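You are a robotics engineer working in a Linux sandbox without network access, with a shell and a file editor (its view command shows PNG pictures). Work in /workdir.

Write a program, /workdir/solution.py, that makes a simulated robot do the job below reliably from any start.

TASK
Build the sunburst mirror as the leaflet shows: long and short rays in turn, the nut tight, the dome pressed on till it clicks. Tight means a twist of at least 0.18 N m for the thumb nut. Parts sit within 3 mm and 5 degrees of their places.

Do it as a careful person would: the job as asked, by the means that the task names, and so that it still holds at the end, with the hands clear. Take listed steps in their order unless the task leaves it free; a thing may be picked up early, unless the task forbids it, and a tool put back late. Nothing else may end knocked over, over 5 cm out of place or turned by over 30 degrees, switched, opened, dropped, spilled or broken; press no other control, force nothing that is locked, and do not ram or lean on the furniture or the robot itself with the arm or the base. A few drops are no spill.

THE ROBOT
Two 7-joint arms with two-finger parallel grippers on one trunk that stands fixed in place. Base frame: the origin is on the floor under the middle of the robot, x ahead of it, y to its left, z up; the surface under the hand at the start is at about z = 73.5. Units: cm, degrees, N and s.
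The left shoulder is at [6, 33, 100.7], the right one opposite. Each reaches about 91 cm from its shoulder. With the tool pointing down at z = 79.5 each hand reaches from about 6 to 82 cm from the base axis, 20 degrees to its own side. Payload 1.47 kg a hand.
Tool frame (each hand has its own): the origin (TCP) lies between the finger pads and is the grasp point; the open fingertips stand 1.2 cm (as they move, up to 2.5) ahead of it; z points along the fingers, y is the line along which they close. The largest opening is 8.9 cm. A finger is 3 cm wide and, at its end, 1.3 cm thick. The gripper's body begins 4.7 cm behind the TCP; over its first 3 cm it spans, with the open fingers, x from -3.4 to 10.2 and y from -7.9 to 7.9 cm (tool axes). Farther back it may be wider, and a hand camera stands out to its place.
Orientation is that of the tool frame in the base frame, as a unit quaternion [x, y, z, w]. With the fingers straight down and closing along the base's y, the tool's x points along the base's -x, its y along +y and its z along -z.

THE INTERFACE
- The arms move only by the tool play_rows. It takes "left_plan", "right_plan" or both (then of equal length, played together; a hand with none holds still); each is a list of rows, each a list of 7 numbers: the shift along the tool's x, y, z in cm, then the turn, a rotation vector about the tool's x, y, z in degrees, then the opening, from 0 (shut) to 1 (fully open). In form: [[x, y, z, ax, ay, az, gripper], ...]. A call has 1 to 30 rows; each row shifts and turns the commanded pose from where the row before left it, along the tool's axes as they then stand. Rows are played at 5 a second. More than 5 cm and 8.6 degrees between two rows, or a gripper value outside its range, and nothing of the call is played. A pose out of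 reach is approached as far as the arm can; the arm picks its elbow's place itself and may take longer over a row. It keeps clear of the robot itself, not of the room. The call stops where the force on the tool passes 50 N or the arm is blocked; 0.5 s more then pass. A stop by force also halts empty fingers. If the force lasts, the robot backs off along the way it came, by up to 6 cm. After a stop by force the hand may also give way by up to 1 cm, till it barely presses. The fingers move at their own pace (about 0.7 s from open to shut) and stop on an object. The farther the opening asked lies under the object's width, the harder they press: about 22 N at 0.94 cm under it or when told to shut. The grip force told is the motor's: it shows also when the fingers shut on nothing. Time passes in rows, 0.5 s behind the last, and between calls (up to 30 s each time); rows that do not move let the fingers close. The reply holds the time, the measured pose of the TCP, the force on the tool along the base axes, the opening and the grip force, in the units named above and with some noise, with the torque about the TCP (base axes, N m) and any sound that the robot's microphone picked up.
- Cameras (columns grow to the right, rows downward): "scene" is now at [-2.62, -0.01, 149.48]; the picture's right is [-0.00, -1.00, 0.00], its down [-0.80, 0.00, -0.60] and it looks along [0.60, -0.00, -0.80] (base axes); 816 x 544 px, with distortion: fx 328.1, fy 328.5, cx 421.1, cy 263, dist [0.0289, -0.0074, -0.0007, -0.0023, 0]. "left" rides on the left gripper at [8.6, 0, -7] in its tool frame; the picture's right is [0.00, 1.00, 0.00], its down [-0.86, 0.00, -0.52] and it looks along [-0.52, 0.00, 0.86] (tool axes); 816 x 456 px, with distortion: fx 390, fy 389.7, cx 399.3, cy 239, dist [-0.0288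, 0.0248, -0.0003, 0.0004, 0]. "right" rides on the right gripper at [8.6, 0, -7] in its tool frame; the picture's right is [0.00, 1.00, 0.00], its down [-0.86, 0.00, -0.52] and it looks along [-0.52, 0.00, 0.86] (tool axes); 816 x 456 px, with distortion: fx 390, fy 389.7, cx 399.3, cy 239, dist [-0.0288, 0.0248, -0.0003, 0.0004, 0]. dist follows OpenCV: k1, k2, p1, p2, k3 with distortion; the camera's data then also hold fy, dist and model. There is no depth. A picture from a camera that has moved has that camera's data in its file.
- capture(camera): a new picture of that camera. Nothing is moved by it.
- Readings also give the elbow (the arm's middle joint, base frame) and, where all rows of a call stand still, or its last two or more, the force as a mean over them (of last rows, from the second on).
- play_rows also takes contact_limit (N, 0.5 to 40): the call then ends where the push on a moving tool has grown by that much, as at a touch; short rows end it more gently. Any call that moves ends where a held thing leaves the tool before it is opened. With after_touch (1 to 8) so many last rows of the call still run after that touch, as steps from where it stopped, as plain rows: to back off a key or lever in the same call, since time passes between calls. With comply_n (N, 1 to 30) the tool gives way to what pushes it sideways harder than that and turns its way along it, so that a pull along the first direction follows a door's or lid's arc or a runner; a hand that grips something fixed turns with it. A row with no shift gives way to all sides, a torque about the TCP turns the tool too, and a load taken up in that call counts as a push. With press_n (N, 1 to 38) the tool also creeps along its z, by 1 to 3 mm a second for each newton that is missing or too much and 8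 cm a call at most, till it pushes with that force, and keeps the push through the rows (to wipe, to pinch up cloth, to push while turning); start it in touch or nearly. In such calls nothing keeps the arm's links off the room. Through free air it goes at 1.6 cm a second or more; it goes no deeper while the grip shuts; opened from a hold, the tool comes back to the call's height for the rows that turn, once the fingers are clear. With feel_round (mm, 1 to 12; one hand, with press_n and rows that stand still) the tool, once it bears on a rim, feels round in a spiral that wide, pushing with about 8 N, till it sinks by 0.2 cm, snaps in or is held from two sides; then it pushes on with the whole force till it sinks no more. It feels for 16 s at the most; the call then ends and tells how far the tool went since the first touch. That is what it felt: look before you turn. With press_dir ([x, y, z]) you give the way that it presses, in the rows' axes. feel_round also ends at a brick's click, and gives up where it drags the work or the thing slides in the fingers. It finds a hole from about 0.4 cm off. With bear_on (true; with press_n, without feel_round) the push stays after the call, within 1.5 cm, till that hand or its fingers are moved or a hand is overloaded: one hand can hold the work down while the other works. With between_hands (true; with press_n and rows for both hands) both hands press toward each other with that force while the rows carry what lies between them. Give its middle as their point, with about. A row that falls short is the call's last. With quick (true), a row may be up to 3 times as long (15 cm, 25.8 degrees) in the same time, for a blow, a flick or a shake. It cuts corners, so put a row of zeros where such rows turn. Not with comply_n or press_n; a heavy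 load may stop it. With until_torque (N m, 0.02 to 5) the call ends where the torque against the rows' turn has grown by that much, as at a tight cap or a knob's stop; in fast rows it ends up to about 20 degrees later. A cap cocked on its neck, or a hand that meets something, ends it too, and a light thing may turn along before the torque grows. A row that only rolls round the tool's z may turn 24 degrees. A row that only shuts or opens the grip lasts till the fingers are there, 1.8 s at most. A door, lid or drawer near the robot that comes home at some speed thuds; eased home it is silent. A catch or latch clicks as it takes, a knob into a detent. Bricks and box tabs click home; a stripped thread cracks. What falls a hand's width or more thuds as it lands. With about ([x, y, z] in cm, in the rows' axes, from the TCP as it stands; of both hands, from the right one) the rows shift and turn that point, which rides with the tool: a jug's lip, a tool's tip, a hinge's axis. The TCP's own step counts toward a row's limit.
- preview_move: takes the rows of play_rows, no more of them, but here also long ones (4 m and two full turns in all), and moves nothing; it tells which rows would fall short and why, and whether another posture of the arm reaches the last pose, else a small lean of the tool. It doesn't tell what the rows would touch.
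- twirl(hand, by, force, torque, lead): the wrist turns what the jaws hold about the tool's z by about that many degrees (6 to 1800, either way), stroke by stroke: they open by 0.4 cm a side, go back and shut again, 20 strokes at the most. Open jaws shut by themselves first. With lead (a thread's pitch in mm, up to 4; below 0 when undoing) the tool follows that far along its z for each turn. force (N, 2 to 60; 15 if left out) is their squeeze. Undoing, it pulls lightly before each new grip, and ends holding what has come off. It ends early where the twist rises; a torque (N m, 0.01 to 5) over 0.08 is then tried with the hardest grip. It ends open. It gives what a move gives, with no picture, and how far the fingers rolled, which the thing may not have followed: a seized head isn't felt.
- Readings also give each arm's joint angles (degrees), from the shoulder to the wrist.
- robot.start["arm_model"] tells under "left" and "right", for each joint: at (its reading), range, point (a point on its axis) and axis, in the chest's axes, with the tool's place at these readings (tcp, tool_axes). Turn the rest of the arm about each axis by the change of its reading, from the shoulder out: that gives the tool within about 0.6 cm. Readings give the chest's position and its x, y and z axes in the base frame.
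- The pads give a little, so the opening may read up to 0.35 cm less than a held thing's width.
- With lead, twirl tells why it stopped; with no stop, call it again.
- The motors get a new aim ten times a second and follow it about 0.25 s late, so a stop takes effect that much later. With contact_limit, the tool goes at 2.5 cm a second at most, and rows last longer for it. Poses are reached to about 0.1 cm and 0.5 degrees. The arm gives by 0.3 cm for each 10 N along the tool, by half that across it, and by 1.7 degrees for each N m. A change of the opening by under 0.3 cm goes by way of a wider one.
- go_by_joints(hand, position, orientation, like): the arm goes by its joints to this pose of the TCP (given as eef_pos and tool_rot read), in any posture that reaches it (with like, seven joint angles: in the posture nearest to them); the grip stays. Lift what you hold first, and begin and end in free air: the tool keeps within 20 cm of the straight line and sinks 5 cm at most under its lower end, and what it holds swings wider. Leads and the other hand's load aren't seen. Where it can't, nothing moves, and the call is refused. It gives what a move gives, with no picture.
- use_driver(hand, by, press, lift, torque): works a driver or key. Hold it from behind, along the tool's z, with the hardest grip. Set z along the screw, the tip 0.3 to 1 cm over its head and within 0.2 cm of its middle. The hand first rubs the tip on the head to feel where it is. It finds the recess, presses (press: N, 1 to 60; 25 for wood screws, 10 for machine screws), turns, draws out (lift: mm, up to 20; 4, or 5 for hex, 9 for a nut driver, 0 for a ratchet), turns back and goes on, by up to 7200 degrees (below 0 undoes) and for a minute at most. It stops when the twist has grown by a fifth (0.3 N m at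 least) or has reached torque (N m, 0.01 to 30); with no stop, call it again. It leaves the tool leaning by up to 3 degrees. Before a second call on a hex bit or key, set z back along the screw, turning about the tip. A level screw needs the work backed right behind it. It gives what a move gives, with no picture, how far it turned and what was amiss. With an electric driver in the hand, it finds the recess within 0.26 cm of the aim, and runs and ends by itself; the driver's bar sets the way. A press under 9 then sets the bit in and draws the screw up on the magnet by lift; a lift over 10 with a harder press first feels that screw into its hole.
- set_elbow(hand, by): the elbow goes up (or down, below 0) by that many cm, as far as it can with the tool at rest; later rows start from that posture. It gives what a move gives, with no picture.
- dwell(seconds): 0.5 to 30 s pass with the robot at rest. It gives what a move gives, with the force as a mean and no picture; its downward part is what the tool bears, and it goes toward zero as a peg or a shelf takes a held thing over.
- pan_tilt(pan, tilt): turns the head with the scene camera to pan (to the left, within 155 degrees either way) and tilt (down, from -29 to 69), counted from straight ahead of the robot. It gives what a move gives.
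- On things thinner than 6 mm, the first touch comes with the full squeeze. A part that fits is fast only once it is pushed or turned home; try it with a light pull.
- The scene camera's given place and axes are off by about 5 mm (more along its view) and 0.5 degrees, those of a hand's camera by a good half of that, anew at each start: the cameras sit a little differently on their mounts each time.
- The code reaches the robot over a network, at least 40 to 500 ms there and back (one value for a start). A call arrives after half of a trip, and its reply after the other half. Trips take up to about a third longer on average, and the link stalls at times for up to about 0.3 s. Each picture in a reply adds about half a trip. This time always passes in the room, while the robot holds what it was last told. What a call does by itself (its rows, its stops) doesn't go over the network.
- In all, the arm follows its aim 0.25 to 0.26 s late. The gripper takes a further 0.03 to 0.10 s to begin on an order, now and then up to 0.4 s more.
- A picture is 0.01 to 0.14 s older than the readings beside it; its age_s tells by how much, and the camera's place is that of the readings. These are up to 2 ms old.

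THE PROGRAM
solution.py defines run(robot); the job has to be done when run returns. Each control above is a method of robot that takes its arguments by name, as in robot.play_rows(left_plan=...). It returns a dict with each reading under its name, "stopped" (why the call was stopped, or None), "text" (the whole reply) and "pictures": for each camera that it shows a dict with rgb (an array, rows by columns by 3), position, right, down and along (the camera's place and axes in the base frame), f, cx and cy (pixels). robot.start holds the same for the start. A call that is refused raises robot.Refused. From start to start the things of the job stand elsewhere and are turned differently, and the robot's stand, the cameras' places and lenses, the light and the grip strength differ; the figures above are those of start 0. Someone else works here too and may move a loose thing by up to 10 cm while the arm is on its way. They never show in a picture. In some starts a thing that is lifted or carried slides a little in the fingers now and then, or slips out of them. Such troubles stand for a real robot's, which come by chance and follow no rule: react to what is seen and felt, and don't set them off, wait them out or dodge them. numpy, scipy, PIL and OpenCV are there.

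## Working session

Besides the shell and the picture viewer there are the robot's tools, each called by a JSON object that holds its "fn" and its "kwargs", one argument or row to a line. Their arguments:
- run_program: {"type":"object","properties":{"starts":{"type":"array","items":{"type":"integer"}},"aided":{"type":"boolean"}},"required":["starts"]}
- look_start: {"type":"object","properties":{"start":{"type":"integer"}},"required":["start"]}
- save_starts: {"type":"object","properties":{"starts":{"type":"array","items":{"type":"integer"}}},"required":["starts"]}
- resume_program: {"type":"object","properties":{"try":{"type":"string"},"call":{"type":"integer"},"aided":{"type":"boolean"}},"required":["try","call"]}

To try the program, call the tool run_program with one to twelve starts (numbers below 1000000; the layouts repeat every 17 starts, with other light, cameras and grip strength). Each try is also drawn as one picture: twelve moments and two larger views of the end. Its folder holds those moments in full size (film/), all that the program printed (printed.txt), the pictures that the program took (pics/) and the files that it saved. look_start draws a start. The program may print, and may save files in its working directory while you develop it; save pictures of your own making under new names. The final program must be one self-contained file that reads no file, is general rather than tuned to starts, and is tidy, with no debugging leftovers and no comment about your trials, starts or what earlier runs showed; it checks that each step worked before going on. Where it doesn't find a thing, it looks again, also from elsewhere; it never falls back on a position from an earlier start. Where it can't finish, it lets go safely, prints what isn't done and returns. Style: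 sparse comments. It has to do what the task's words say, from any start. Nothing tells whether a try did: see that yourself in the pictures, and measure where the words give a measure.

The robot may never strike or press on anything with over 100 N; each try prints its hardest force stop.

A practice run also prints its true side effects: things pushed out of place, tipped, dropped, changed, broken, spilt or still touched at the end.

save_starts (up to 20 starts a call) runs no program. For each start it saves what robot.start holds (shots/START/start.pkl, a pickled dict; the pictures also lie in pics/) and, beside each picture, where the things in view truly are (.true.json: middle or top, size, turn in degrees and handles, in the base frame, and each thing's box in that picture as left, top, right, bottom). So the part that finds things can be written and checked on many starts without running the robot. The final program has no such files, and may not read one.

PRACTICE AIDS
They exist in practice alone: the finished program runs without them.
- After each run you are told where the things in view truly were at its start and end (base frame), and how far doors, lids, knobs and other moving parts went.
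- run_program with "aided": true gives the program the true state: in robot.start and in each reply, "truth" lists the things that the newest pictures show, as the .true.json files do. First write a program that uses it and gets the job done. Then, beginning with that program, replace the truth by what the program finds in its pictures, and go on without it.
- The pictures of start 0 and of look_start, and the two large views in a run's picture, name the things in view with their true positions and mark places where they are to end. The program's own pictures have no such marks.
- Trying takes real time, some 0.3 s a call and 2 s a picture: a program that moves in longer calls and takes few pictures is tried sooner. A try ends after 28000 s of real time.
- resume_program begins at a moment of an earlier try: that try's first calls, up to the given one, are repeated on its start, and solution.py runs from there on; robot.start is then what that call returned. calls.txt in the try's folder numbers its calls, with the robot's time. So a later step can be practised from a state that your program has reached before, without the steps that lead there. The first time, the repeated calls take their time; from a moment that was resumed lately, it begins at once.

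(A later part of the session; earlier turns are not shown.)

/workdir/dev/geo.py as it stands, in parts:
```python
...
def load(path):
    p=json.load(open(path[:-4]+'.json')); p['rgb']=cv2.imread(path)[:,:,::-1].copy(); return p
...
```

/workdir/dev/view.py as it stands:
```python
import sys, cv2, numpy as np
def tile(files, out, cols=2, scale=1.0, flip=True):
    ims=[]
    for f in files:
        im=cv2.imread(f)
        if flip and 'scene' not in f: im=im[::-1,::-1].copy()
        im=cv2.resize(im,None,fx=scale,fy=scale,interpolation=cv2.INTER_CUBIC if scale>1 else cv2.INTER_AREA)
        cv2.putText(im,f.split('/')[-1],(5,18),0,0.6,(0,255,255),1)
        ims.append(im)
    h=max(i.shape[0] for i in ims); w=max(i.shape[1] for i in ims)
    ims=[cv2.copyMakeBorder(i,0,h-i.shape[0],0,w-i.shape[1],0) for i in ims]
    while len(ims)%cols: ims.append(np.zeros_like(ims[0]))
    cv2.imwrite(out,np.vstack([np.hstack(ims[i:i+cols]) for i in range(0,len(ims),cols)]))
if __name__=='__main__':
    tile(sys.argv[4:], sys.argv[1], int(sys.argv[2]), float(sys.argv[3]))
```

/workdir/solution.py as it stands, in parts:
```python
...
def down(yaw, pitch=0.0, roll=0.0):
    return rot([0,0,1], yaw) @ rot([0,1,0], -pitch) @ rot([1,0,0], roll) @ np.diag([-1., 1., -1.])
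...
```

{"fn": "resume_program", "kwargs": {
  "try": "013_start0",
  "call": 151,
  "aided": true
}}

```text
start 0: the program ran to its end; ended at 306 s after 35 calls; force stops 0; side effects: none; picture: runs/015_start0/film.png
truly, at the start (base frame, cm): slotted mirror hub middle [55.0, 2.2, 74.9], turned -81.0 degrees; long gold ray middle [59.9, 13.8, 74.2], turned 8.0 degrees; short silver ray middle [43.7, -17.4, 74.2], turned -112.0 degrees; long gold ray middle [47.8, 22.3, 74.2], turned 136.0 degrees; short silver ray middle [43.8, -36.8, 74.2], turned 32.0 degrees; long gold ray middle [46.8, 32.3, 74.2], turned -11.0 degrees; short silver ray middle [36.2, -27.4, 74.2], turned 90.0 degrees; long gold ray middle [56.2, 34.9, 74.2], turned -89.0 degrees; short silver ray middle [44.8, 0.7, 74.2], turned 69.0 degrees; long gold ray middle [69.7, 6.4, 74.2], turned 170.0 degrees; short silver ray middle [38.4, 2.8, 74.2], turned -68.0 degrees; long gold ray middle [76.0, 22.9, 74.2], turned -171.0 degrees; short silver ray middle [52.1, -31.9, 74.2], turned -98.0 degrees; round mirror bezel middle [70.4, 40.8, 74.2], turned -119.0 degrees; thumb nut middle [49.3, -8.6, 74.1], turned 120.0 degrees; mirror dome middle [53.0, -20.8, 74.6], turned 110.0 degrees
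truly, at the end (base frame, cm): slotted mirror hub middle [55.2, 2.2, 74.9], turned -98.0 degrees; long gold ray middle [59.9, 13.8, 74.2], turned 8.0 degrees; short silver ray middle [43.7, -17.4, 74.2], turned -112.0 degrees; long gold ray middle [52.0, 10.1, 74.2], turned 112.0 degrees; short silver ray middle [43.8, -36.8, 74.2], turned 32.0 degrees; long gold ray middle [46.8, 32.3, 74.2], turned -11.0 degrees; short silver ray middle [36.2, -27.4, 74.2], turned 90.0 degrees; long gold ray middle [56.2, 34.9, 74.2], turned -89.0 degrees; short silver ray middle [44.8, 0.7, 74.2], turned 69.0 degrees; long gold ray middle [69.7, 6.4, 74.2], turned 170.0 degrees; short silver ray middle [38.4, 2.8, 74.2], turned -68.0 degrees; long gold ray middle [76.0, 22.9, 74.2], turned -171.0 degrees; short silver ray middle [52.1, -31.9, 74.2], turned -98.0 degrees; round mirror bezel middle [55.1, 2.2, 75.5], turned -143.0 degrees; mirror dome middle [55.2, 2.2, 76.5], turned 110.0 degrees; black mirror tile middle [42.8, -49.8, 74.2], turned 80.0 degrees
ped': None, 'clock': 286.2, 'head pan, tilt': [-0.1, 53.4], 'pictures': {}}
push l [55.12  2.28 80.11] err [ 0.05 -0.04  0.74] [-0.2 -0.1  0. ] F [-2.2, 2.1, 12.3] T [0.07, 0.08, 0.04] op 0.0 16.2 j [ 17  34  18 101 -13  48 -20] el [ 25.  26. 122.] t 288.6 
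{'stopped': None, 'clock': 288.6, 'head pan, tilt': [-0.1, 53.4], 'pictures': {}}
push l [55.16  2.26 80.11] err [ 0.09 -0.06  0.99] [-0.2 -0.3  0.1] F [-4.0, 3.4, 16.2] T [0.09, 0.1, 0.0] op 0.0 15.8 j [ 17  34  18 100 -13  48 -19] el [ 25.  26. 122.] t 290.9 
{'stopped': None, 'clock': 290.9, 'head pan, tilt': [-0.1, 53.4], 'pictures': {}}
push l [55.2   2.22 80.11] err [ 0.13 -0.1   1.24] [-0.1 -0.4  0.1] F [-6.0, 5.3, 19.9] T [0.07, 0.15, -0.02] op 0.0 16.3 j [ 17  34  18 100 -13  48 -19] el [ 25.  25. 122.] t 293.1 
{'stopped': None, 'clock': 293.1, 'head pan, tilt': [-0.1, 53.4], 'pictures': {}}
push l [55.23  2.16 80.1 ] err [ 0.16 -0.16  1.48] [-0.2 -0.4  0.1] F [-7.2, 6.3, 24.3] T [0.12, 0.23, 0.01] op 0.0 15.8 j [ 17  34  18 100 -13  48 -19] el [ 25.  25. 122.] t 295.5 
{'stopped': None, 'clock': 295.5, 'head pan, tilt': [-0.1, 53.4], 'pictures': {}}
push l [55.27  2.13 80.09] err [ 0.2  -0.19  1.72] [-0.3 -0.5  0.1] F [-8.2, 5.0, 26.7] T [0.09, 0.2, 0.08] op 0.0 15.9 j [ 17  34  18 100 -13  48 -19] el [ 25.  25. 122.] t 297.8 
{'stopped': None, 'clock': 297.8, 'head pan, tilt': [-0.1, 53.4], 'pictures': {}}
push l [55.32  2.09 80.08] err [ 0.25 -0.23  1.96] [-0.3 -0.6  0.1] F [-7.7, 5.1, 30.0] T [0.12, 0.25, 0.03] op 0.0 15.9 j [ 17  34  18 100 -13  48 -19] el [ 25.  26. 122.] t 300.1 
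{'stopped': None, 'clock': 300.1, 'head pan, tilt': [-0.1, 53.4], 'pictures': {}}
push l [55.4   2.05 80.1 ] err [ 0.33 -0.27  2.23] [-0.3 -0.6  0.1] F [-8.1, 7.6, 34.5] T [0.14, 0.25, -0.03] op 0.0 16.0 j [ 17  34  18 100 -14  47 -19] el [ 25.  26. 122.] t 302.4 
{'stopped': None, 'clock': 302.4, 'head pan, tilt': [-0.1, 53.4], 'pictures': {}}
push l [55.46  2.02 80.1 ] err [ 0.39 -0.3   2.48] [-0.5 -0.8  0.1] F [-11.4, 6.5, 37.0] T [0.15, 0.29, 0.04] op 0.0 15.7 j [ 17  34  18 100 -14  47 -19] el [ 25.  26. 122.] t 304.7 
{'stopped': None, 'clock': 304.7, 'head pan, tilt': [-0.1, 53.4], 'pictures': {}}
move l [55.02  2.34 83.74] err [-0.05  0.02  0.12] [-0.1  0.1  0. ] F [1.2, 0.5, 0.0] T [-0.04, 0.02, 0.03] op 0.0 17.8 j [ 16  30  19 100 -12  52 -20] el [ 24.  26. 124.] t 306.0 
truth [('r hub', [55.2, 2.2, 74.9], [0.18, -0.14, -8.84], -98.0, 0), (' dome', [55.2, 2.2, 76.5], [0.18, -0.14, -7.24], 110.0, 0)]
```

```bash
cd /workdir; sed 's/ j \[[^]]*\]//; s/ el \[[^]]*\]//' runs/015_start0/printed.txt | cut -c1-400; python3 dev/view.py tmp/a.png 3 .66 $(ls runs/015_start0/pics/*left.png | tail -6)
```

```text
move l [54.87  2.19 77.53] err [-0.23  0.41 -0.98] [ 0.  -0.  -0.1] F [-1.3, -1.0, 7.4] T [0.08, 0.13, 0.05] op 4.36 1.1 t 248.3 
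move l [54.72  2.2  83.21] err [-0.38  0.42 -1.3 ] [0. 0. 0.] F [-0.2, -0.7, -0.9] T [-0.01, -0.03, -0.02] op 4.24 0.1 t 249.4 
move l [ 53.06 -20.77  83.81] err [ 0.01  0.05 -0.19] [ 0.1 -0.1 -0. ] F [0.3, -0.4, 0.3] T [0.02, 0.02, -0.03] op 7.17 0.1 t 252.6 
move l [ 53.11 -20.67  76.64] err [ 0.06  0.15 -0.06] [ 0.1 -0.1 -0.1] F [-0.1, 0.3, 0.6] T [-0.01, 0.04, 0.02] op 7.17 0.0 t 256.2 
move l [ 53.13 -20.67  76.68] err [ 0.08  0.15 -0.02] [ 0.1 -0.1 -0.1] F [0.4, 1.0, 0.2] T [0.0, 0.01, 0.04] op 5.46 22.1 t 258.1 
truth [(' dome', [53.2, -20.7, 74.7], [0.07, -0.03, -1.98], 110.0, 0)]
move l [ 53.19 -20.63  81.44] err [ 0.14  0.19 -0.26] [ 0.1  0.1 -0.1] F [-0.2, -0.7, -0.4] T [0.0, 0.0, 0.0] op 5.46 0.2 t 259.6 
move l [55.62  2.02 80.63] err [ 0.17 -0.03 -0.05] [ 0.   0.3 -0.1] F [0.7, 0.0, -0.3] T [0.0, 0.0, 0.0] op 5.46 21.7 t 262.2 
move l [55.66  2.19 79.86] err [ 0.21  0.14 -0.12] [ 0.   0.3 -0.1] F [0.2, -0.5, -0.5] T [0.03, -0.02, 0.01] op 5.46 21.6 t 263.9 
truth [('r hub', [55.2, 2.1, 74.9], [-0.46, -0.09, -4.96], -97.0, 0), (' dome', [55.7, 2.2, 77.8], [0.04, 0.01, -2.06], 110.0, 0)]
down l [55.58  2.09 79.65] err [0.13 0.04 1.47] [ 0.   0.3 -0.1] F [0.3, 0.1, 0.4] T [0.0, -0.02, 0.0] op 5.46 21.7 t 266.3 ['stopped in row 7 (left hand): TOUCH']
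height 2.969999999999999
truth [('r hub', [55.2, 2.1, 74.9], [-0.38, 0.01, -4.75], -97.0, 0), (' dome', [55.6, 2.1, 77.6], [0.02, 0.01, -2.05], 110.0, 0)]
feel l [55.11  2.31 78.49] err [-0.47  0.22 -1.16] [-0.2 -0.7  0. ] F [-1.5, 1.0, 0.9] T [-0.04, -0.07, 0.03] op 5.46 22.1 t 271.7 ['the left tool went since the first touch: [-0.51, 0.25, -1.1]', 'heard: snap', 'stopped in row 3 (left hand): it sank and bears again, or is held from two sides; the commanded pose is now the measured one']
height 1.809999999999988
{'stopped': 'stopped in row 3 (left hand): it sank and bears again, or is held from two sides; the commanded pose is now the measured one', 'clock': 271.7, 'the left tool went since the first touch': [-0.51, 0.25, -1.1], 'head pan, tilt': [-0.1, 53.4], 'heard': 'snap', 'stopped in row 3 (left hand)': 'it sank and bears again, or is held from two sides; the commanded pose is now the measured one', 
truth [('r hub', [55.1, 2.3, 74.9], [-0.01, -0.01, -3.59], -98.0, 0), (' dome', [55.1, 2.3, 76.5], [-0.01, -0.01, -1.99], 110.0, 1)]
ease l [55.1   2.34 78.91] err [-0.01  0.03 -0.08] [ 0.   0.3 -0. ] F [0.1, 0.6, -3.5] T [-0.02, -0.01, -0.01] op 5.46 22.3 t 273.0 
truth [('r hub', [55.1, 2.3, 75.3], [0.0, -0.04, -3.61], -98.0, 0), (' dome', [55.1, 2.3, 76.9], [0.0, -0.04, -2.01], 110.0, 0)]
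move l [55.09  2.32 79.01] err [-0.02  0.01  0.02] [ 0.   0.3 -0. ] F [0.9, -0.8, 1.2] T [0.0, 0.0, 0.02] op 6.24 0.0 t 274.8 
move l [55.24  2.28 82.97] err [ 0.13 -0.03 -0.02] [-0.1  0.1 -0. ] F [-0.1, -0.6, -0.6] T [0.0, 0.0, -0.04] op 6.24 0.0 t 275.9 
truth [('r hub', [55.1, 2.3, 74.9], [-0.14, 0.02, -8.07], -98.0, 0), (' dome', [55.1, 2.3, 76.5], [-0.14, 0.02, -6.47], 110.0, 0)]
move l [55.21  2.26 82.9 ] err [-0.03 -0.02 -0.07] [ 0.1  0.2 -0. ] F [0.2, 0.0, -0.6] T [0.06, 0.03, 0.0] op 0.0 18.2 t 278.1 
move l [54.98  2.36 80.96] err [-0.12  0.06 -0.04] [ 0.2  0.4 -0.1] F [0.6, -0.3, 0.0] T [-0.02, 0.01, 0.0] op 0.0 18.3 t 279.2 
down l [55.07  2.32 80.12] err [-0.03  0.02  1.62] [ 0.3  0.2 -0.1] F [-0.2, 0.4, 0.5] T [0.03, 0.01, 0.01] op 0.0 17.9 t 281.6 ['stopped in row 8 (left hand): TOUCH']
push l [55.09  2.3  80.11] err [ 0.02 -0.02  0.24] [0. 0. 0.] F [-2.7, 1.8, 5.5] T [0.01, 0.01, 0.01] op 0.0 16.4 t 283.9 
{'stopped': None, 'clock': 283.9, 'head pan, tilt': [-0.1, 53.4], 'pictures': {}}
push l [55.1   2.29 80.11] err [ 0.03 -0.03  0.49] [-0.1 -0.2 -0. ] F [-1.0, 1.9, 6.3] T [0.05, 0.05, -0.02] op 0.0 15.6 t 286.2 
{'stopped': None, 'clock': 286.2, 'head pan, tilt': [-0.1, 53.4], 'pictures': {}}
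push l [55.12  2.28 80.11] err [ 0.05 -0.04  0.74] [-0.2 -0.1  0. ] F [-2.2, 2.1, 12.3] T [0.07, 0.08, 0.04] op 0.0 16.2 t 288.6 
{'stopped': None, 'clock': 288.6, 'head pan, tilt': [-0.1, 53.4], 'pictures': {}}
push l [55.16  2.26 80.11] err [ 0.09 -0.06  0.99] [-0.2 -0.3  0.1] F [-4.0, 3.4, 16.2] T [0.09, 0.1, 0.0] op 0.0 15.8 t 290.9 
{'stopped': None, 'clock': 290.9, 'head pan, tilt': [-0.1, 53.4], 'pictures': {}}
push l [55.2   2.22 80.11] err [ 0.13 -0.1   1.24] [-0.1 -0.4  0.1] F [-6.0, 5.3, 19.9] T [0.07, 0.15, -0.02] op 0.0 16.3 t 293.1 
{'stopped': None, 'clock': 293.1, 'head pan, tilt': [-0.1, 53.4], 'pictures': {}}
push l [55.23  2.16 80.1 ] err [ 0.16 -0.16  1.48] [-0.2 -0.4  0.1] F [-7.2, 6.3, 24.3] T [0.12, 0.23, 0.01] op 0.0 15.8 t 295.5 
{'stopped': None, 'clock': 295.5, 'head pan, tilt': [-0.1, 53.4], 'pictures': {}}
push l [55.27  2.13 80.09] err [ 0.2  -0.19  1.72] [-0.3 -0.5  0.1] F [-8.2, 5.0, 26.7] T [0.09, 0.2, 0.08] op 0.0 15.9 t 297.8 
{'stopped': None, 'clock': 297.8, 'head pan, tilt': [-0.1, 53.4], 'pictures': {}}
push l [55.32  2.09 80.08] err [ 0.25 -0.23  1.96] [-0.3 -0.6  0.1] F [-7.7, 5.1, 30.0] T [0.12, 0.25, 0.03] op 0.0 15.9 t 300.1 
{'stopped': None, 'clock': 300.1, 'head pan, tilt': [-0.1, 53.4], 'pictures': {}}
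push l [55.4   2.05 80.1 ] err [ 0.33 -0.27  2.23] [-0.3 -0.6  0.1] F [-8.1, 7.6, 34.5] T [0.14, 0.25, -0.03] op 0.0 16.0 t 302.4 
{'stopped': None, 'clock': 302.4, 'head pan, tilt': [-0.1, 53.4], 'pictures': {}}
push l [55.46  2.02 80.1 ] err [ 0.39 -0.3   2.48] [-0.5 -0.8  0.1] F [-11.4, 6.5, 37.0] T [0.15, 0.29, 0.04] op 0.0 15.7 t 304.7 
{'stopped': None, 'clock': 304.7, 'head pan, tilt': [-0.1, 53.4], 'pictures': {}}
move l [55.02  2.34 83.74] err [-0.05  0.02  0.12] [-0.1  0.1  0. ] F [1.2, 0.5, 0.0] T [-0.04, 0.02, 0.03] op 0.0 17.8 t 306.0 
truth [('r hub', [55.2, 2.2, 74.9], [0.18, -0.14, -8.84], -98.0, 0), (' dome', [55.2, 2.2, 76.5], [0.18, -0.14, -7.24], 110.0, 0)]
```

View /workdir/tmp/a.png

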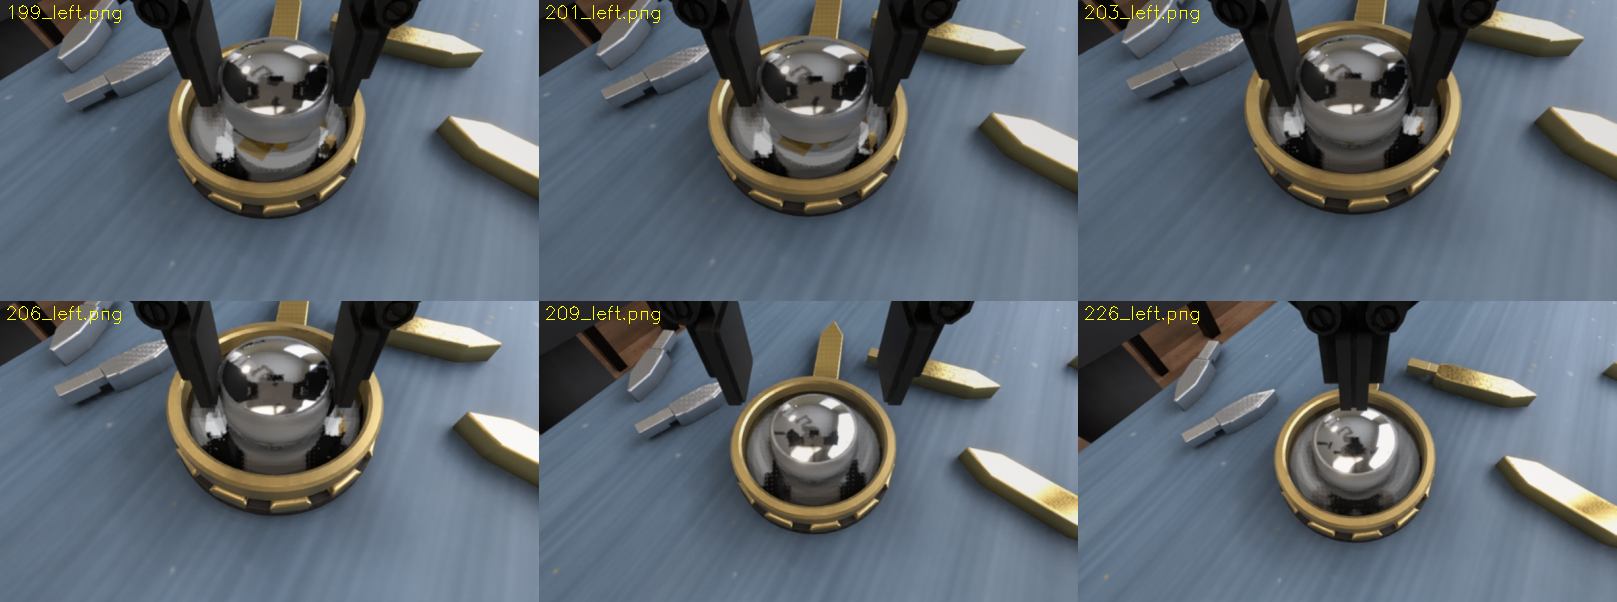

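```bash
cd /workdir; cat dev/geo.py; python3 - <<'EOF'
import json,glob,pickle
for s in range(17):
    names={}
    for f in glob.glob(f'shots/{s}/pics/*.true.json'):
        for t in json.load(open(f))['things']: names[(t['name'],tuple(t['centre']))]=t
    print(s,len(names),[(t['name'],t['centre'],t['size'],t['yaw']) for k,t in names.items() if not any(w in k[0] for w in ('ray','hub','bezel','thumb nut','dome'))][:4])
st=pickle.load(open('shots/0/start.pkl','rb'))
for j in st['arm_model']['left']: print(j, st['arm_model']['left'][j] if not isinstance(j,dict) else '')
print(st['arm_model']['right'])
EOF
grep -h -o "[a-z ]*leaflet[^;]*" runs/*/printed.txt | sort | uniq -c | head
```

```text
import numpy as np, cv2, json, pickle
def load(path):
    p=json.load(open(path[:-4]+'.json')); p['rgb']=cv2.imread(path)[:,:,::-1].copy(); return p
def proj(p, P):
    R=np.array([p['right'],p['down'],p['along']],float)
    q=(np.asarray(P,float)-np.array(p['position']))@R.T
    x=q[...,0]/q[...,2]; y=q[...,1]/q[...,2]
    k1,k2,p1,p2,k3=p['dist']; r2=x*x+y*y
    d=1+k1*r2+k2*r2*r2+k3*r2**3
    xd=x*d+2*p1*x*y+p2*(r2+2*x*x); yd=y*d+p1*(r2+2*y*y)+2*p2*x*y
    return np.stack([p['f']*xd+p['cx'],p['fy']*yd+p['cy']],-1)
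def plane(p, o, u, v, ur, vr, s, grid=True):
    a=np.arange(ur[0],ur[1],1/s); b=np.arange(vr[1],vr[0],-1/s)
    A,B=np.meshgrid(a,b)
    P=np.array(o)+A[...,None]*np.array(u)+B[...,None]*np.array(v)
    uv=proj(p,P).astype(np.float32)
    im=cv2.remap(p['rgb'],uv[...,0],uv[...,1],cv2.INTER_CUBIC)[:,:,::-1].copy()
    if grid:
        ov=im.copy()
        for k in range(int(np.ceil(ur[0])),int(ur[1])+1):
            x=int(round((k-ur[0])*s)); cv2.line(ov,(x,0),(x,im.shape[0]),(0,255,0),1); cv2.putText(im,str(k),(x+2,12),0,0.4,(0,0,255))
        for k in range(int(np.ceil(vr[0])),int(vr[1])+1):
            y=int(round((vr[1]-k)*s)); cv2.line(ov,(0,y),(im.shape[1],y),(0,255,0),1); cv2.putText(im,str(k),(2,y-2),0,0.4,(0,0,255))
        im=cv2.addWeighted(im,0.7,ov,0.3,0)
    return im
def ax(yaw):
    a=np.radians(yaw); return np.array([np.cos(a),np.sin(a),0]),np.array([-np.sin(a),np.cos(a),0])
from scipy.spatial.transform import Rotation as Rot
FIX={'left':np.array([0.0,-0.26,-0.06,0.1,-0.1,-0.23]),'right':np.array([-0.065,0.16,-0.68,0.1,0,-0.45])}
def cal(path,fix=None):
    p=load(path); fix=FIX['left' if 'left' in path else 'right'] if fix is None else fix
    A=np.array([p['right'],p['down'],p['along']],float)
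    p['position']=np.array(p['position'])+fix[:3]@A
    p['right'],p['down'],p['along']=Rot.from_rotvec(fix[3:6],degrees=True).as_matrix()@A
    return p
0 16 []
1 16 []
2 16 []
3 16 []
4 16 []
5 16 []
6 16 []
7 16 []
8 16 []
9 16 []
10 16 []
11 16 []
12 16 []
13 16 []
14 16 []
15 16 []
16 16 []
at [40.07, -11.37, -13.06, 119.29, -2.68, 71.8, -151.88]
range [[-175.0, 175.0], [-116.0, 118.0], [-175.0, 175.0], [-3.0, 181.0], [-175.0, 175.0], [-95.0, 178.0], [-175.0, 175.0]]
point [[6.0, 33.0, 0.0], [6.0, 33.0, 0.0], [1.58, 36.72, 28.73], [6.18, 34.4, 29.73], [37.19, 18.25, 26.4], [37.19, 18.25, 26.4], [43.89, 14.67, 16.7]]
axis [[0.0, 0.0, -1.0], [0.6438, 0.7652, 0.0], [0.1508, -0.1269, -0.9804], [0.4576, 0.888, -0.0445], [-0.838, 0.4475, 0.3122], [0.471, 0.8821, 0.0], [-0.0001, 0.0001, 1.0]]
slides [False, False, False, False, False, False, False]
tcp [43.89, 14.67, 1.72]
tool_axes [[-1.0, -0.0004, -0.0001], [-0.0004, 1.0, -0.0001], [0.0001, -0.0001, -1.0]]
{'at': [80.28, -31.7, -46.13, 118.79, -22.39, 84.77, -139.09], 'range': [[-175.0, 175.0], [-116.0, 118.0], [-175.0, 175.0], [-3.0, 181.0], [-175.0, 175.0], [-95.0, 178.0], [-175.0, 175.0]], 'point': [[6.0, -33.0, 0.0], [6.0, -33.0, 0.0], [3.4, -48.17, 24.93], [7.65, -45.76, 26.84], [35.85, -25.23, 30.88], [35.85, -25.23, 30.88], [41.6, -20.25, 21.18]], 'axis': [[0.0, 0.0, 1.0], [-0.9856, 0.1688, 0.0], [-0.0887, -0.5179, 0.8508], [-0.5796, 0.7215, 0.3788], [0.7527, 0.6522, -0.0906], [-0.6549, 0.7557, -0.0006], [0.0007, -0.0002, -1.0]], 'slides': [False, False, False, False, False, False, False], 'tcp': [41.61, -20.25, 6.2], 'tool_axes': [[-1.0, 0.0, -0.0007], [0.0, 1.0, -0.0002], [0.0007, -0.0002, -1.0]]}
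```

View /workdir/start0/pics/000_scene.png

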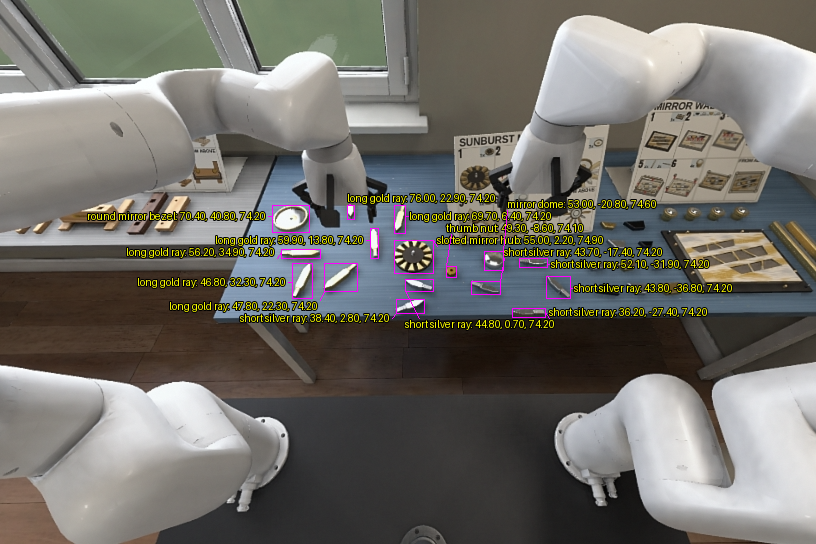

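```bash
cd /workdir; cat > dev/truth.py <<'EOF'
import json,glob,numpy as np
KIND={'long gold ray':'long','short silver ray':'short','slotted mirror hub':'hub','round mirror bezel':'bezel','thumb nut':'nut','mirror dome':'dome'}
def layout(s):
    names={}
    for f in glob.glob(f'/workdir/shots/{s%17}/pics/*.true.json'):
        for t in json.load(open(f))['things']: names[(t['name'],tuple(t['centre']))]=t
    return [(KIND[t['name']],np.array(t['centre'][:2]),t['yaw']) for t in names.values()]
EOF
python3 - <<'EOF'
import sys; sys.path.insert(0,'dev')
from truth import *
for s in range(17):
    L=layout(s); out=[]
    for k,c,y in L:
        dl=np.hypot(c[0]-6,c[1]-33); dr=np.hypot(c[0]-6,c[1]+33)
        d=min(dl,dr); sh=33 if dl<dr else -33
        az=np.degrees(np.arctan2(c[1]-sh,c[0]-6))
        if k=='hub': h=f'hub {c} L{dl:.0f} R{dr:.0f}'
        if d>69 or d<28: out.append(f'{k} {c} d{d:.0f} rel{(y-az+90)%180-90:.0f}')
    print(s,h,'|','; '.join(out))
    print('     ',' '.join(f'{k[0]}{"L" if np.hypot(c[0]-6,c[1]-33)<70 else ""}{"R" if np.hypot(c[0]-6,c[1]+33)<70 else ""}' for k,c,y in sorted(L,key=lambda t:t[0])))
EOF
```

```text
0 hub [55.   2.2] L58 R60 | long [69.7  6.4] d69 rel13; long [76.  22.9] d71 rel17
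      bL dR hLR lL lLR lL lL lL l nLR sLR sR sLR sLR sLR sR
1 hub [55.1  4.8] L57 R62 | long [81.8 16.2] d78 rel-59; short [72.6 10.6] d70 rel86
      bL dR hLR lLR lL lL l lL lL nR sR sR sR s sR sR
2 hub [50.1  0.9] L55 R56 | short [ 32.5 -40.6] d28 rel44; long [70.3  4.9] d70 rel2
      bL dLR hLR lLR lL lLR l lL lLR nR sR sR sR sLR sR sR
3 hub [66.3 16.1] L63 R78 | long [79.6 28.3] d74 rel38; long [80.  43.8] d75 rel12; short [68.1  1.8] d69 rel-26
      bL dR hL lLR l lL lL l lL nLR sR sLR sLR sLR sL sR
4 hub [65.8 11.2] L64 R74 | long [76.8 29.2] d71 rel-71; short [78.4 15.9] d74 rel-86; short [72.9  0.2] d75 rel48; short [ 73.6 -14.5] d70 rel80; bezel [77.2 49.9] d73 rel-82
      b dR hL l lL lL lL lL lL nLR s sLR s s sLR sR
5 hub [55.7  5.2] L57 R63 | short [ 30.6 -25.8] d26 rel72
      bL dR hLR lLR lLR lLR lLR lL lL nR sLR sR sLR sLR sLR sR
6 hub [61.9 -1.7] L66 R64 | long [73.6 13.1] d70 rel6
      bL dR hLR lLR lL lL l lL lL nR sLR sR sR sR sR sR
7 hub [44.4 19.3] L41 R65 | long [32.1 23.7] d28 rel-86
      bL dLR hLR lL lL lLR lL lL lL nR sL sLR sLR sLR sLR sLR
8 hub [44.  3.] L48 R52 | 
      bL dR hLR lLR lL lLR lL lLR lLR nLR sLR sR sR sR sLR sLR
9 hub [59.8 19.4] L55 R75 | long [84.3 40.4] d79 rel-77; long [78.9 17.3] d75 rel-77
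      bL dLR hL lL lL lL lL l l nLR sLR sLR sR sLR sL sR
10 hub [55.2  1.1] L59 R60 | long [76.4 11.3] d74 rel-72
      bL dR hLR lLR lL lL l lLR lL nR sLR sR sLR sR sLR sR
11 hub [42.5  7.8] L44 R55 | 
      bL dLR hLR lL lL lLR lLR lL lL nR sR sR sLR sLR sR sLR
12 hub [50.9  9.5] L51 R62 | 
      bL dR hLR lLR lLR lL lL lL lL nR sLR sLR sLR sR sL sR
13 hub [58.1  3.8] L60 R64 | 
      bL dR hLR lL lL lL lL lL lL nLR sR sLR sR sR sR sLR
14 hub [36.7  9.8] L38 R53 | long [29.7 33.2] d24 rel-89
      bL dLR hLR lLR lL lL lLR lL lL nLR sLR sLR sLR sLR sR sR
15 hub [56.   1.8] L59 R61 | 
      bL dR hLR lLR lL lL lL lL lLR nR sLR sR sLR sR sR sR
16 hub [51.9  9.5] L52 R63 | long [69.7  5.2] d70 rel18
      bL dR hLR lL lL lLR lL lL lL nLR sLR sR sLR sR sR sR
```

```bash
cd /workdir; cat dev/t_hub.py; cat dev/view.py; python3 - <<'EOF'
import json,glob,pickle,numpy as np,sys
sys.path.insert(0,'dev')
from truth import *
import cv2
def poly(k,c,y):
    if k in('long','short'):
        l=10.85 if k=='long' else 7.75; w=1.05 if k=='long' else .83
        u=np.array([np.cos(np.radians(y)),np.sin(np.radians(y))]); 
        return np.array([c+u*t for t in np.linspace(-l/2+.5,l/2-.5,12)]),w
    return c[None],{'hub':5.55,'bezel':5.25,'nut':1.5,'dome':2.75}[k]
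for s in range(17):
    st=pickle.load(open(f'shots/{s}/start.pkl','rb'))
    z={t['foot_top_z'][0] for f in glob.glob(f'shots/{s}/pics/*.true.json') for t in json.load(open(f))['things']}
    L=[poly(*t) for t in layout(s)]
    g=sorted(np.linalg.norm(a[0][:,None]-b[0][None],axis=2).min()-a[1]-b[1] for i,a in enumerate(L) for b in L[:i])
    print(s,z,st['left_eef_pos'],st['right_eef_pos'],st['left_joint angles'][6],st['right_joint angles'][6],st['chest position'],st['head pan, tilt'],np.round(g[:3],1))
print(st['pictures']['left'].keys())
EOF
```

```text
import numpy as np, cv2, pickle, sys
from scipy.spatial.transform import Rotation as Rot
from scipy.optimize import least_squares
np.set_printoptions(suppress=True, precision=3, linewidth=200)
def rz(a):
    c,s=np.cos(np.radians(a)),np.sin(np.radians(a)); return np.array([[c,-s,0],[s,c,0],[0,0,1.]])
class View:
    def __init__(s,p,fix=np.zeros(6)):
        s.p=p; s.rgb=p['rgb']; s.set(fix)
    def set(s,fix):
        p=s.p; A=np.array([p['right'],p['down'],p['along']],float); u,_,v=np.linalg.svd(A); A=u@v
        s.pos=np.array(p['position'])+fix[:3]@A; s.A=Rot.from_rotvec(fix[3:6],degrees=True).as_matrix()@A
        s.fs=1+(fix[6] if len(fix)>6 else 0)
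        return s
    def proj(s,P):
        p=s.p; q=(P-s.pos)@s.A.T
        x=q[...,0]/q[...,2]; y=q[...,1]/q[...,2]
        k1,k2,p1,p2,k3=p['dist']; r2=x*x+y*y; d=1+k1*r2+k2*r2*r2
        return np.stack([s.fs*p['f']*(x*d+2*p1*x*y+p2*(r2+2*x*x))+p['cx'],s.fs*p['fy']*(y*d+p1*(r2+2*y*y)+2*p2*x*y)+p['cy']],-1)
def hub_edges(w=0.55,ro=5.35,z=1.2):
    P=[];N=[];K=[]
    for k in range(12):
        R=rz(30*k)
        for sg in (1,-1):
            for r in np.linspace(3.4,5.1,7):
                P.append(R@[r,sg*w,z]); N.append(R@[0,-sg,0]); K.append(0)
        R=rz(30*k+15)
        for t in np.linspace(-.55,.55,5):
            P.append(R@[ro,t,z]); N.append(R@[1,0,0]); K.append(1)
    return np.array(P),np.array(N),np.array(K)
def measure(v,P,N,L,chan):
    uv=v.proj(P); T=np.cross(N,[0,0,1]); t=v.proj(P+.01*T)-uv; t/=np.linalg.norm(t,axis=1)[:,None]
    n=np.stack([t[:,1],-t[:,0]],1); n*=np.sign(((v.proj(P+.01*N)-uv)*n).sum(1))[:,None]
    s=np.arange(-L-1,L+1.01,.25)
    prof=0
    for o in (-1.5,0,1.5):
        q=(uv[:,None]+s[None,:,None]*n[:,None]+o*t[:,None]).astype(np.float32)
        prof=prof+cv2.remap(chan,q[...,0],q[...,1],cv2.INTER_CUBIC)/3
    g=prof[:,:-8]-prof[:,8:]; s=s[4:-4]
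    i=np.clip(g.argmax(1),1,len(s)-2); r=np.arange(len(P))
    a,b,c=g[r,i-1],g[r,i],g[r,i+1]
    off=s[i]+.25*np.clip(.5*(a-c)/np.minimum(a-2*b+c,-1e-6),-1,1)
    return uv+off[:,None]*n,n,b
log=pickle.load(open('runs/005_start0/log.pkl','rb'))
for hand in ('left','right'):
  for mode in ('R','logR','RB'):
    V=[View(r['pictures'][hand]) for t,c,r in log if t=='hub' and c==hand]
    def ch(v):
        f=v.rgb.astype(np.float32)
        return f[...,0] if mode=='R' else (100*np.log(f[...,0]+10) if mode=='logR' else 100*np.log((f[...,0]+10)/(f[...,2]+10)))
    x=np.array([0,0,0,0,0,0, 55,2.2,-81, .55,5.35,1.2])
    def world(x):
        P,N,K=hub_edges(*x[9:12]); R=rz(x[8]); return P@R.T+[x[6],x[7],73.5],N@R.T,K
    for L in (9,6,4,3,3):
        P,N,K=world(x); M=[measure(v.set(x[:6]),P,N,L,ch(v)) for v in V]
        face=[((v.pos-P)*N).sum(1)/(v.pos-P)[:,2] for v in V]
        def res(x):
            P,N,K=world(x)
            return np.concatenate([((v.set(x[:6]).proj(P)-m[0])*m[1]).sum(1)*((m[2]>15)&(f<.1)) for v,m,f in zip(V,M,face)])
        o=least_squares(res,x,loss='cauchy',f_scale=.5); x=o.x
    r=res(x); print(hand,mode,x,'rms',np.sqrt(np.mean(r[r!=0]**2)),np.median(abs(r[r!=0])))
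    for v,m,f in zip(V,M,face):
        def r1(y):
            xx=x.copy(); xx[6:9]+=y; P,N,K=world(xx); return ((v.set(x[:6]).proj(P)-m[0])*m[1]).sum(1)*((m[2]>15)&(f<.1))
        print('   ',least_squares(r1,np.zeros(3),loss='cauchy',f_scale=.5).x,end='')
    print()
    F=np.concatenate(face); P,N,K=world(x); rr=np.concatenate([((v.set(x[:6]).proj(P)-m[0])*m[1]).sum(1) for v,m in zip(V,M)]); KK=np.tile(K,len(V))
    for k in (0,1):
        print('  kind',k,[(round(a,1),round(float(np.median(rr[(F>a)&(F<a+.2)&(KK==k)])),2)) for a in np.arange(-.8,.8,.2).tolist() if ((F>a)&(F<a+.2)&(KK==k)).sum()>5])
import sys, cv2, numpy as np
def tile(files, out, cols=2, scale=1.0, flip=True):
    ims=[]
    for f in files:
        im=cv2.imread(f)
        if flip and 'scene' not in f: im=im[::-1,::-1].copy()
        im=cv2.resize(im,None,fx=scale,fy=scale,interpolation=cv2.INTER_CUBIC if scale>1 else cv2.INTER_AREA)
        cv2.putText(im,f.split('/')[-1],(5,18),0,0.6,(0,255,255),1)
        ims.append(im)
    h=max(i.shape[0] for i in ims); w=max(i.shape[1] for i in ims)
    ims=[cv2.copyMakeBorder(i,0,h-i.shape[0],0,w-i.shape[1],0) for i in ims]
    while len(ims)%cols: ims.append(np.zeros_like(ims[0]))
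    cv2.imwrite(out,np.vstack([np.hstack(ims[i:i+cols]) for i in range(0,len(ims),cols)]))
if __name__=='__main__':
    tile(sys.argv[4:], sys.argv[1], int(sys.argv[2]), float(sys.argv[3]))
0 {73.5} [43.89, 14.69, 102.41] [41.63, -20.22, 106.9] -151.9 -139.1 [-0.01, -0.0, 100.7] [-0.1, 53.4] [2.5 2.8 2.8]
1 {73.5} [53.54, 17.37, 98.19] [42.33, -18.76, 106.81] -160.9 -139.2 [0.01, 0.01, 100.7] [5.9, 51.5] [2.7 2.8 2.9]
2 {73.5} [42.9, 17.39, 100.05] [48.6, -30.66, 99.04] -153.6 -156.2 [0.0, 0.01, 100.68] [-4.3, 55.2] [3.5 4.1 5.3]
3 {73.5} [42.76, 17.75, 103.8] [56.39, -24.19, 99.89] -153.6 -143.5 [-0.01, 0.01, 100.7] [9.1, 50.5] [2.6 2.6 2.6]
4 {73.5} [38.56, 25.59, 108.02] [43.15, -16.69, 100.96] -147.8 -140.1 [0.01, 0.0, 100.69] [14.4, 52.0] [2.1 2.3 3.4]
5 {73.5} [44.26, 13.53, 98.03] [38.48, -25.72, 108.15] -151.4 -139.0 [-0.02, 0.0, 100.7] [-2.1, 57.9] [2.5 3.2 3.5]
6 {73.5} [44.47, 12.79, 104.3] [55.05, -33.89, 101.9] -150.6 -156.3 [0.0, 0.01, 100.7] [-3.9, 50.4] [1.9 2.3 2.6]
7 {73.5} [42.17, 32.47, 101.85] [45.93, -5.72, 104.01] -153.4 -145.7 [-0.01, 0.01, 100.71] [21.1, 59.9] [2.7 3.1 3.3]
8 {73.5} [43.87, 14.75, 99.82] [41.92, -19.62, 101.98] -152.1 -138.7 [0.0, -0.0, 100.69] [6.1, 57.9] [2.4 2.5 2.7]
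9 {73.5} [42.32, 32.57, 102.58] [45.4, -9.03, 105.04] 157.5 -149.0 [-0.02, -0.01, 100.7] [6.0, 49.3] [2.6 2.7 3.4]
10 {73.5} [38.78, 5.44, 105.1] [37.49, -27.15, 108.15] -140.5 -138.9 [0.01, 0.01, 100.69] [-4.4, 54.0] [1.9 3.3 4.3]
11 {73.5} [40.42, 22.52, 107.49] [44.91, -11.25, 101.06] -156.8 -150.5 [0.0, 0.02, 100.7] [4.4, 55.0] [3.  3.2 3.4]
12 {73.5} [43.78, 15.0, 105.1] [61.33, -22.99, 98.49] -152.0 -157.1 [-0.01, 0.01, 100.69] [4.1, 53.2] [2.3 2.6 2.8]
13 {73.5} [42.45, 18.41, 104.92] [44.32, -13.28, 98.47] -154.1 -149.7 [0.0, -0.0, 100.7] [2.6, 52.6] [1.6 3.  3.6]
14 {73.5} [40.25, 22.85, 104.49] [51.35, -18.31, 97.22] -156.7 -140.6 [-0.01, 0.0, 100.71] [9.2, 56.0] [1.7 2.3 3.2]
15 {73.5} [41.96, 19.5, 108.17] [45.51, -23.62, 100.04] -147.0 -140.1 [-0.0, -0.02, 100.7] [6.2, 53.7] [2.6 3.  3.2]
16 {73.5} [58.99, 31.17, 101.73] [62.08, -22.77, 98.19] -154.6 -156.4 [-0.01, -0.0, 100.71] [1.2, 52.6] [2.  2.5 3.3]
dict_keys(['position', 'right', 'down', 'along', 'f', 'cx', 'cy', 'fy', 'dist', 'model', 'age_s', 'rgb'])
```

```bash
cd /workdir; ls runs/015_start0/pics | tail -5; cat runs/015_start0/pics/226_left.json; echo; mkdir -p dev/src; cat > dev/src/a_base.py <<'EOF'
"""Builds the sunburst mirror. Units: cm, degrees, N; positions are in the base frame."""
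import itertools
from dataclasses import dataclass

import cv2
import numpy as np
from scipy import ndimage
from scipy.optimize import least_squares, linear_sum_assignment
from scipy.spatial.transform import Rotation

TABLE = 73.5
HIGH = 104.0                      # a TCP height that clears everything on the table
FULL_OPENING = 8.9
UP = np.array([0.0, 0.0, 1.0])


class Trouble(Exception):
    """A step did not work out; the scene has to be looked at again."""


def rot(vector):
    return Rotation.from_rotvec(vector, degrees=True).as_matrix()


def rot_z(angle):
    c, s = np.cos(np.radians(angle)), np.sin(np.radians(angle))
    return np.array([[c, -s, 0.0], [s, c, 0.0], [0.0, 0.0, 1.0]])


def unit(angle):
    return np.array([np.cos(np.radians(angle)), np.sin(np.radians(angle))])


def heading(vector):
    return float(np.degrees(np.arctan2(vector[1], vector[0])))


def wrap(angle, period=360.0):
    return (angle + period / 2) % period - period / 2


def at(xy, z):
    return np.array([xy[0], xy[1], z], float)


def length(vector):
    return float(np.linalg.norm(vector))


def tip_ahead(opening):
    """How far the fingertips stand ahead of the TCP at this opening."""
    return float(np.interp(opening, [0, 0.8, 2.2, 3.6, 4.9, 6.7, 8.9], [2.42, 2.5, 2.53, 2.49, 2.33, 1.96, 1.25]))


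EOF
cat > dev/src/b_arm.py <<'EOF'
# ---------------------------------------------------------------- arms

@dataclass
class Pose:
    """A tool pose: yaw is where the hand camera looks, tilt a rotation vector away from fingers-down."""
    p: np.ndarray
    yaw: float
    tilt: np.ndarray = None

    def __post_init__(self):
        self.p = np.array(self.p, float)
        self.tilt = np.zeros(3) if self.tilt is None else np.array(self.tilt, float)

    @classmethod
    def of(cls, p, axes):
        normal = np.cross(-UP, axes[:, 2])
        tilt = normal / max(length(normal), 1e-9) * np.degrees(np.arctan2(length(normal), -axes[2, 2]))
        return cls(p, heading(-(rot(-tilt) @ axes)[:, 0]), tilt)

    @property
    def axes(self):
        return rot(self.tilt) @ rot_z(self.yaw) @ np.diag([-1.0, 1.0, -1.0])

    def shifted(self, by):
        return Pose(self.p + by, self.yaw, self.tilt)

    def raised(self, by):
        return self.shifted(by * UP)

    def height(self, z):
        return Pose(at(self.p, z), self.yaw, self.tilt)


def lean(direction, angle):
    """The tilt that swings the fingertips toward a heading."""
    return angle * at(unit(direction - 90), 0)


class Arm:
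    WRIST_GAP = 38                # the last joint is kept this far from its dead point
    SPAN = 64.0                   # from the shoulder to the wrist, with the elbow still bent

    def __init__(self, robot, name, readings):
        self.robot, self.name, self.readings = robot, name, readings
        self.side = 1 if name == "left" else -1
        self.shoulder = np.array(readings["chest position"]) + robot.start["arm_model"][name]["point"][0]
        self.park = Pose([30, 46 * self.side, HIGH], 180)
        self.mount = np.zeros(6)
        self.gap = min(self.opening, FULL_OPENING)
        self.aim = self.pose

    @property
    def pose(self):
        axes = Rotation.from_quat(self.readings[self.name + "_tool_rot"]).as_matrix()
        return Pose.of(self.readings[self.name + "_eef_pos"], axes)

    @property
    def opening(self):
        return self.readings[self.name + "_opening"]

    @property
    def joints(self):
        return self.readings[self.name + "_joint angles"]

    def azimuth(self, p):
        return heading(p[:2] - self.shoulder[:2])

    def twist(self, pose):
        """The roll of the wrist from its middle position."""
        return (pose.yaw - self.azimuth(pose.p)) % 360 - 180

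    def reaches(self, pose, spare=0.0):
        wrist = pose.p - 24.7 * pose.axes[:, 2] - self.shoulder
        back = rot(pose.tilt) @ at(unit(heading(wrist)), 0)
        return (abs(self.twist(pose)) < 180 - self.WRIST_GAP and length(wrist[:2]) > 19
                and length(wrist - 7.6 * back) < self.SPAN - spare)

    def call(self, control, **arguments):
        reply = getattr(self.robot, control)(**arguments)
        self.readings.update(reply)
        return reply

    def course(self, start, goal, twist, step):
        """Poses on the straight way to the goal, with the wrist turning through its middle."""
        def between(t):
            p = start.p + t * (goal.p - start.p)
            yaw = self.azimuth(p) + 180 + twist + t * (self.twist(goal) - twist)
            return Pose(p, yaw, start.tilt + t * (goal.tilt - start.tilt))

        fine = np.linspace(0, 1, 13)
        poses = [between(t) for t in fine]
        effort = [max(length(b.p - a.p) / step, (abs(wrap(b.yaw - a.yaw)) + length(b.tilt - a.tilt)) / 7.5)
                  for a, b in zip(poses, poses[1:])]
        effort = np.concatenate([[0], np.cumsum(np.maximum(effort, 1e-6))])
        pace = np.ones(int(np.ceil(effort[-1])))
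        if step > 1 and effort[-1] > 0.5:
            pace = np.concatenate([[0.4], pace, [0.4, 0.15]])
        return [between(t) for t in np.interp(np.cumsum(pace) / pace.sum() * effort[-1], effort, fine)]

    def twist_now(self):
        rough = self.side * self.joints[6]
        return rough + wrap(self.twist(self.aim) - rough)

    def play(self, rows, **options):
        rows = [[float(v) for v in row[:6]] + [float(np.clip(row[6] / FULL_OPENING, 0, 1))] for row in rows]
        for first in range(0, len(rows), 30):
            reply = self.call("play_rows", **{self.name + "_plan": rows[first:first + 30]}, **options)
            if reply["stopped"] or "out of reach" in reply["text"]:
                self.aim = self.pose
                return reply["stopped"] or "out of reach"
        return None

    def follow(self, poses, **options):
        rows = []
        for pose in poses:
            axes = self.aim.axes.T
            turn = Rotation.from_matrix(axes @ pose.axes).as_rotvec(degrees=True)
            rows.append([*axes @ (pose.p - self.aim.p), *turn, self.gap])
            self.aim = pose
        return self.play(rows, **options)

    def move(self, *goals, step=4.0, **options):
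        """Goes through the goals; returns why it stopped short, if it did."""
        poses, start, twist = [], self.aim, self.twist_now()
        for goal in goals:
            poses += self.course(start, goal, twist, step)
            start, twist = goal, self.twist(goal)
        return self.follow(poses, **options)

    def set_gap(self, gap):
        self.gap = gap
        self.play([[0, 0, 0, 0, 0, 0, gap]] * 2)

    def unwind(self, pose):
        """Goes to a pose in free air with the elbow straight above the arm."""
        like = [-self.side * self.azimuth(pose.p), -30, 0, 140, 0, 70, self.side * self.twist(pose)]
        self.call("go_by_joints", hand=self.name, position=pose.p.tolist(), like=[float(v) for v in like],
                  orientation=Rotation.from_matrix(pose.axes).as_quat().tolist())
        self.aim = pose

    def picture(self):
        return View(self.robot.capture(camera=self.name)["pictures"][self.name], self)


EOF
cat > dev/s1.py <<'EOF'
import pickle
class View:
    def __init__(s,p,a): pass
def show(a,tag):
    print(tag,a.name,np.round(a.pose.p,2),np.round(a.pose.p-a.aim.p,2),round(a.pose.yaw,1),np.round(a.pose.tilt,1),'j',np.round(a.joints).astype(int),'el',np.round(a.readings[a.name+'_elbow']),a.readings['clock'],a.readings['stopped'],'REACH' if 'out of reach' in a.readings['text'] else '')
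def run(robot):
    rd=dict(robot.start); A=[Arm(robot,n,rd) for n in ('left','right')]
    T={}
    def snap(cam):
        r=robot.capture(camera=cam)
        for t in r.get('truth',[]): T[(t['name'],tuple(t['centre']))]=t
    for a in A:
        a.follow([Pose(a.aim.p+(at([a.aim.p[0]-4,a.aim.p[1]],HIGH+2)-a.aim.p)*t,a.aim.yaw,a.aim.tilt) for t in (.2,.5,.8,1)]); show(a,'up')
        a.unwind(a.park); show(a,'park')
    rd.update(robot.pan_tilt(pan=0,tilt=50)); snap('scene')
    for a,spots in zip(A,([(42,38,270),(63,38,270),(63,20,90),(42,20,90)],[(40,-38,90),(60,-36,90),(60,-8,270),(42,-8,270)])):
        for x,y,yaw in spots:
            p=Pose([x,y,HIGH],yaw,lean(yaw,-20)); print(a.reaches(p)); a.move(p); show(a,'look'); snap(a.name)
        a.move(a.park); show(a,'park')
    pickle.dump(list(T.values()),open('truth.pkl','wb'))
EOF
cat dev/src/a_base.py dev/src/b_arm.py dev/s1.py > solution.py
```

```text
206_left.png
209_left.json
209_left.png
226_left.json
226_left.png
{"position": [59.36, -5.22, 90.72], "right": [-0.8665, -0.4991, 0.0031], "down": [-0.4246, 0.7403, 0.5212], "along": [-0.2624, 0.4504, -0.8535], "f": 390.0, "cx": 399.3, "cy": 239.0, "fy": 389.7, "dist": [-0.0288, 0.0248, -0.0003, 0.0004, 0], "model": "radial", "age_s": 0.049}
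```

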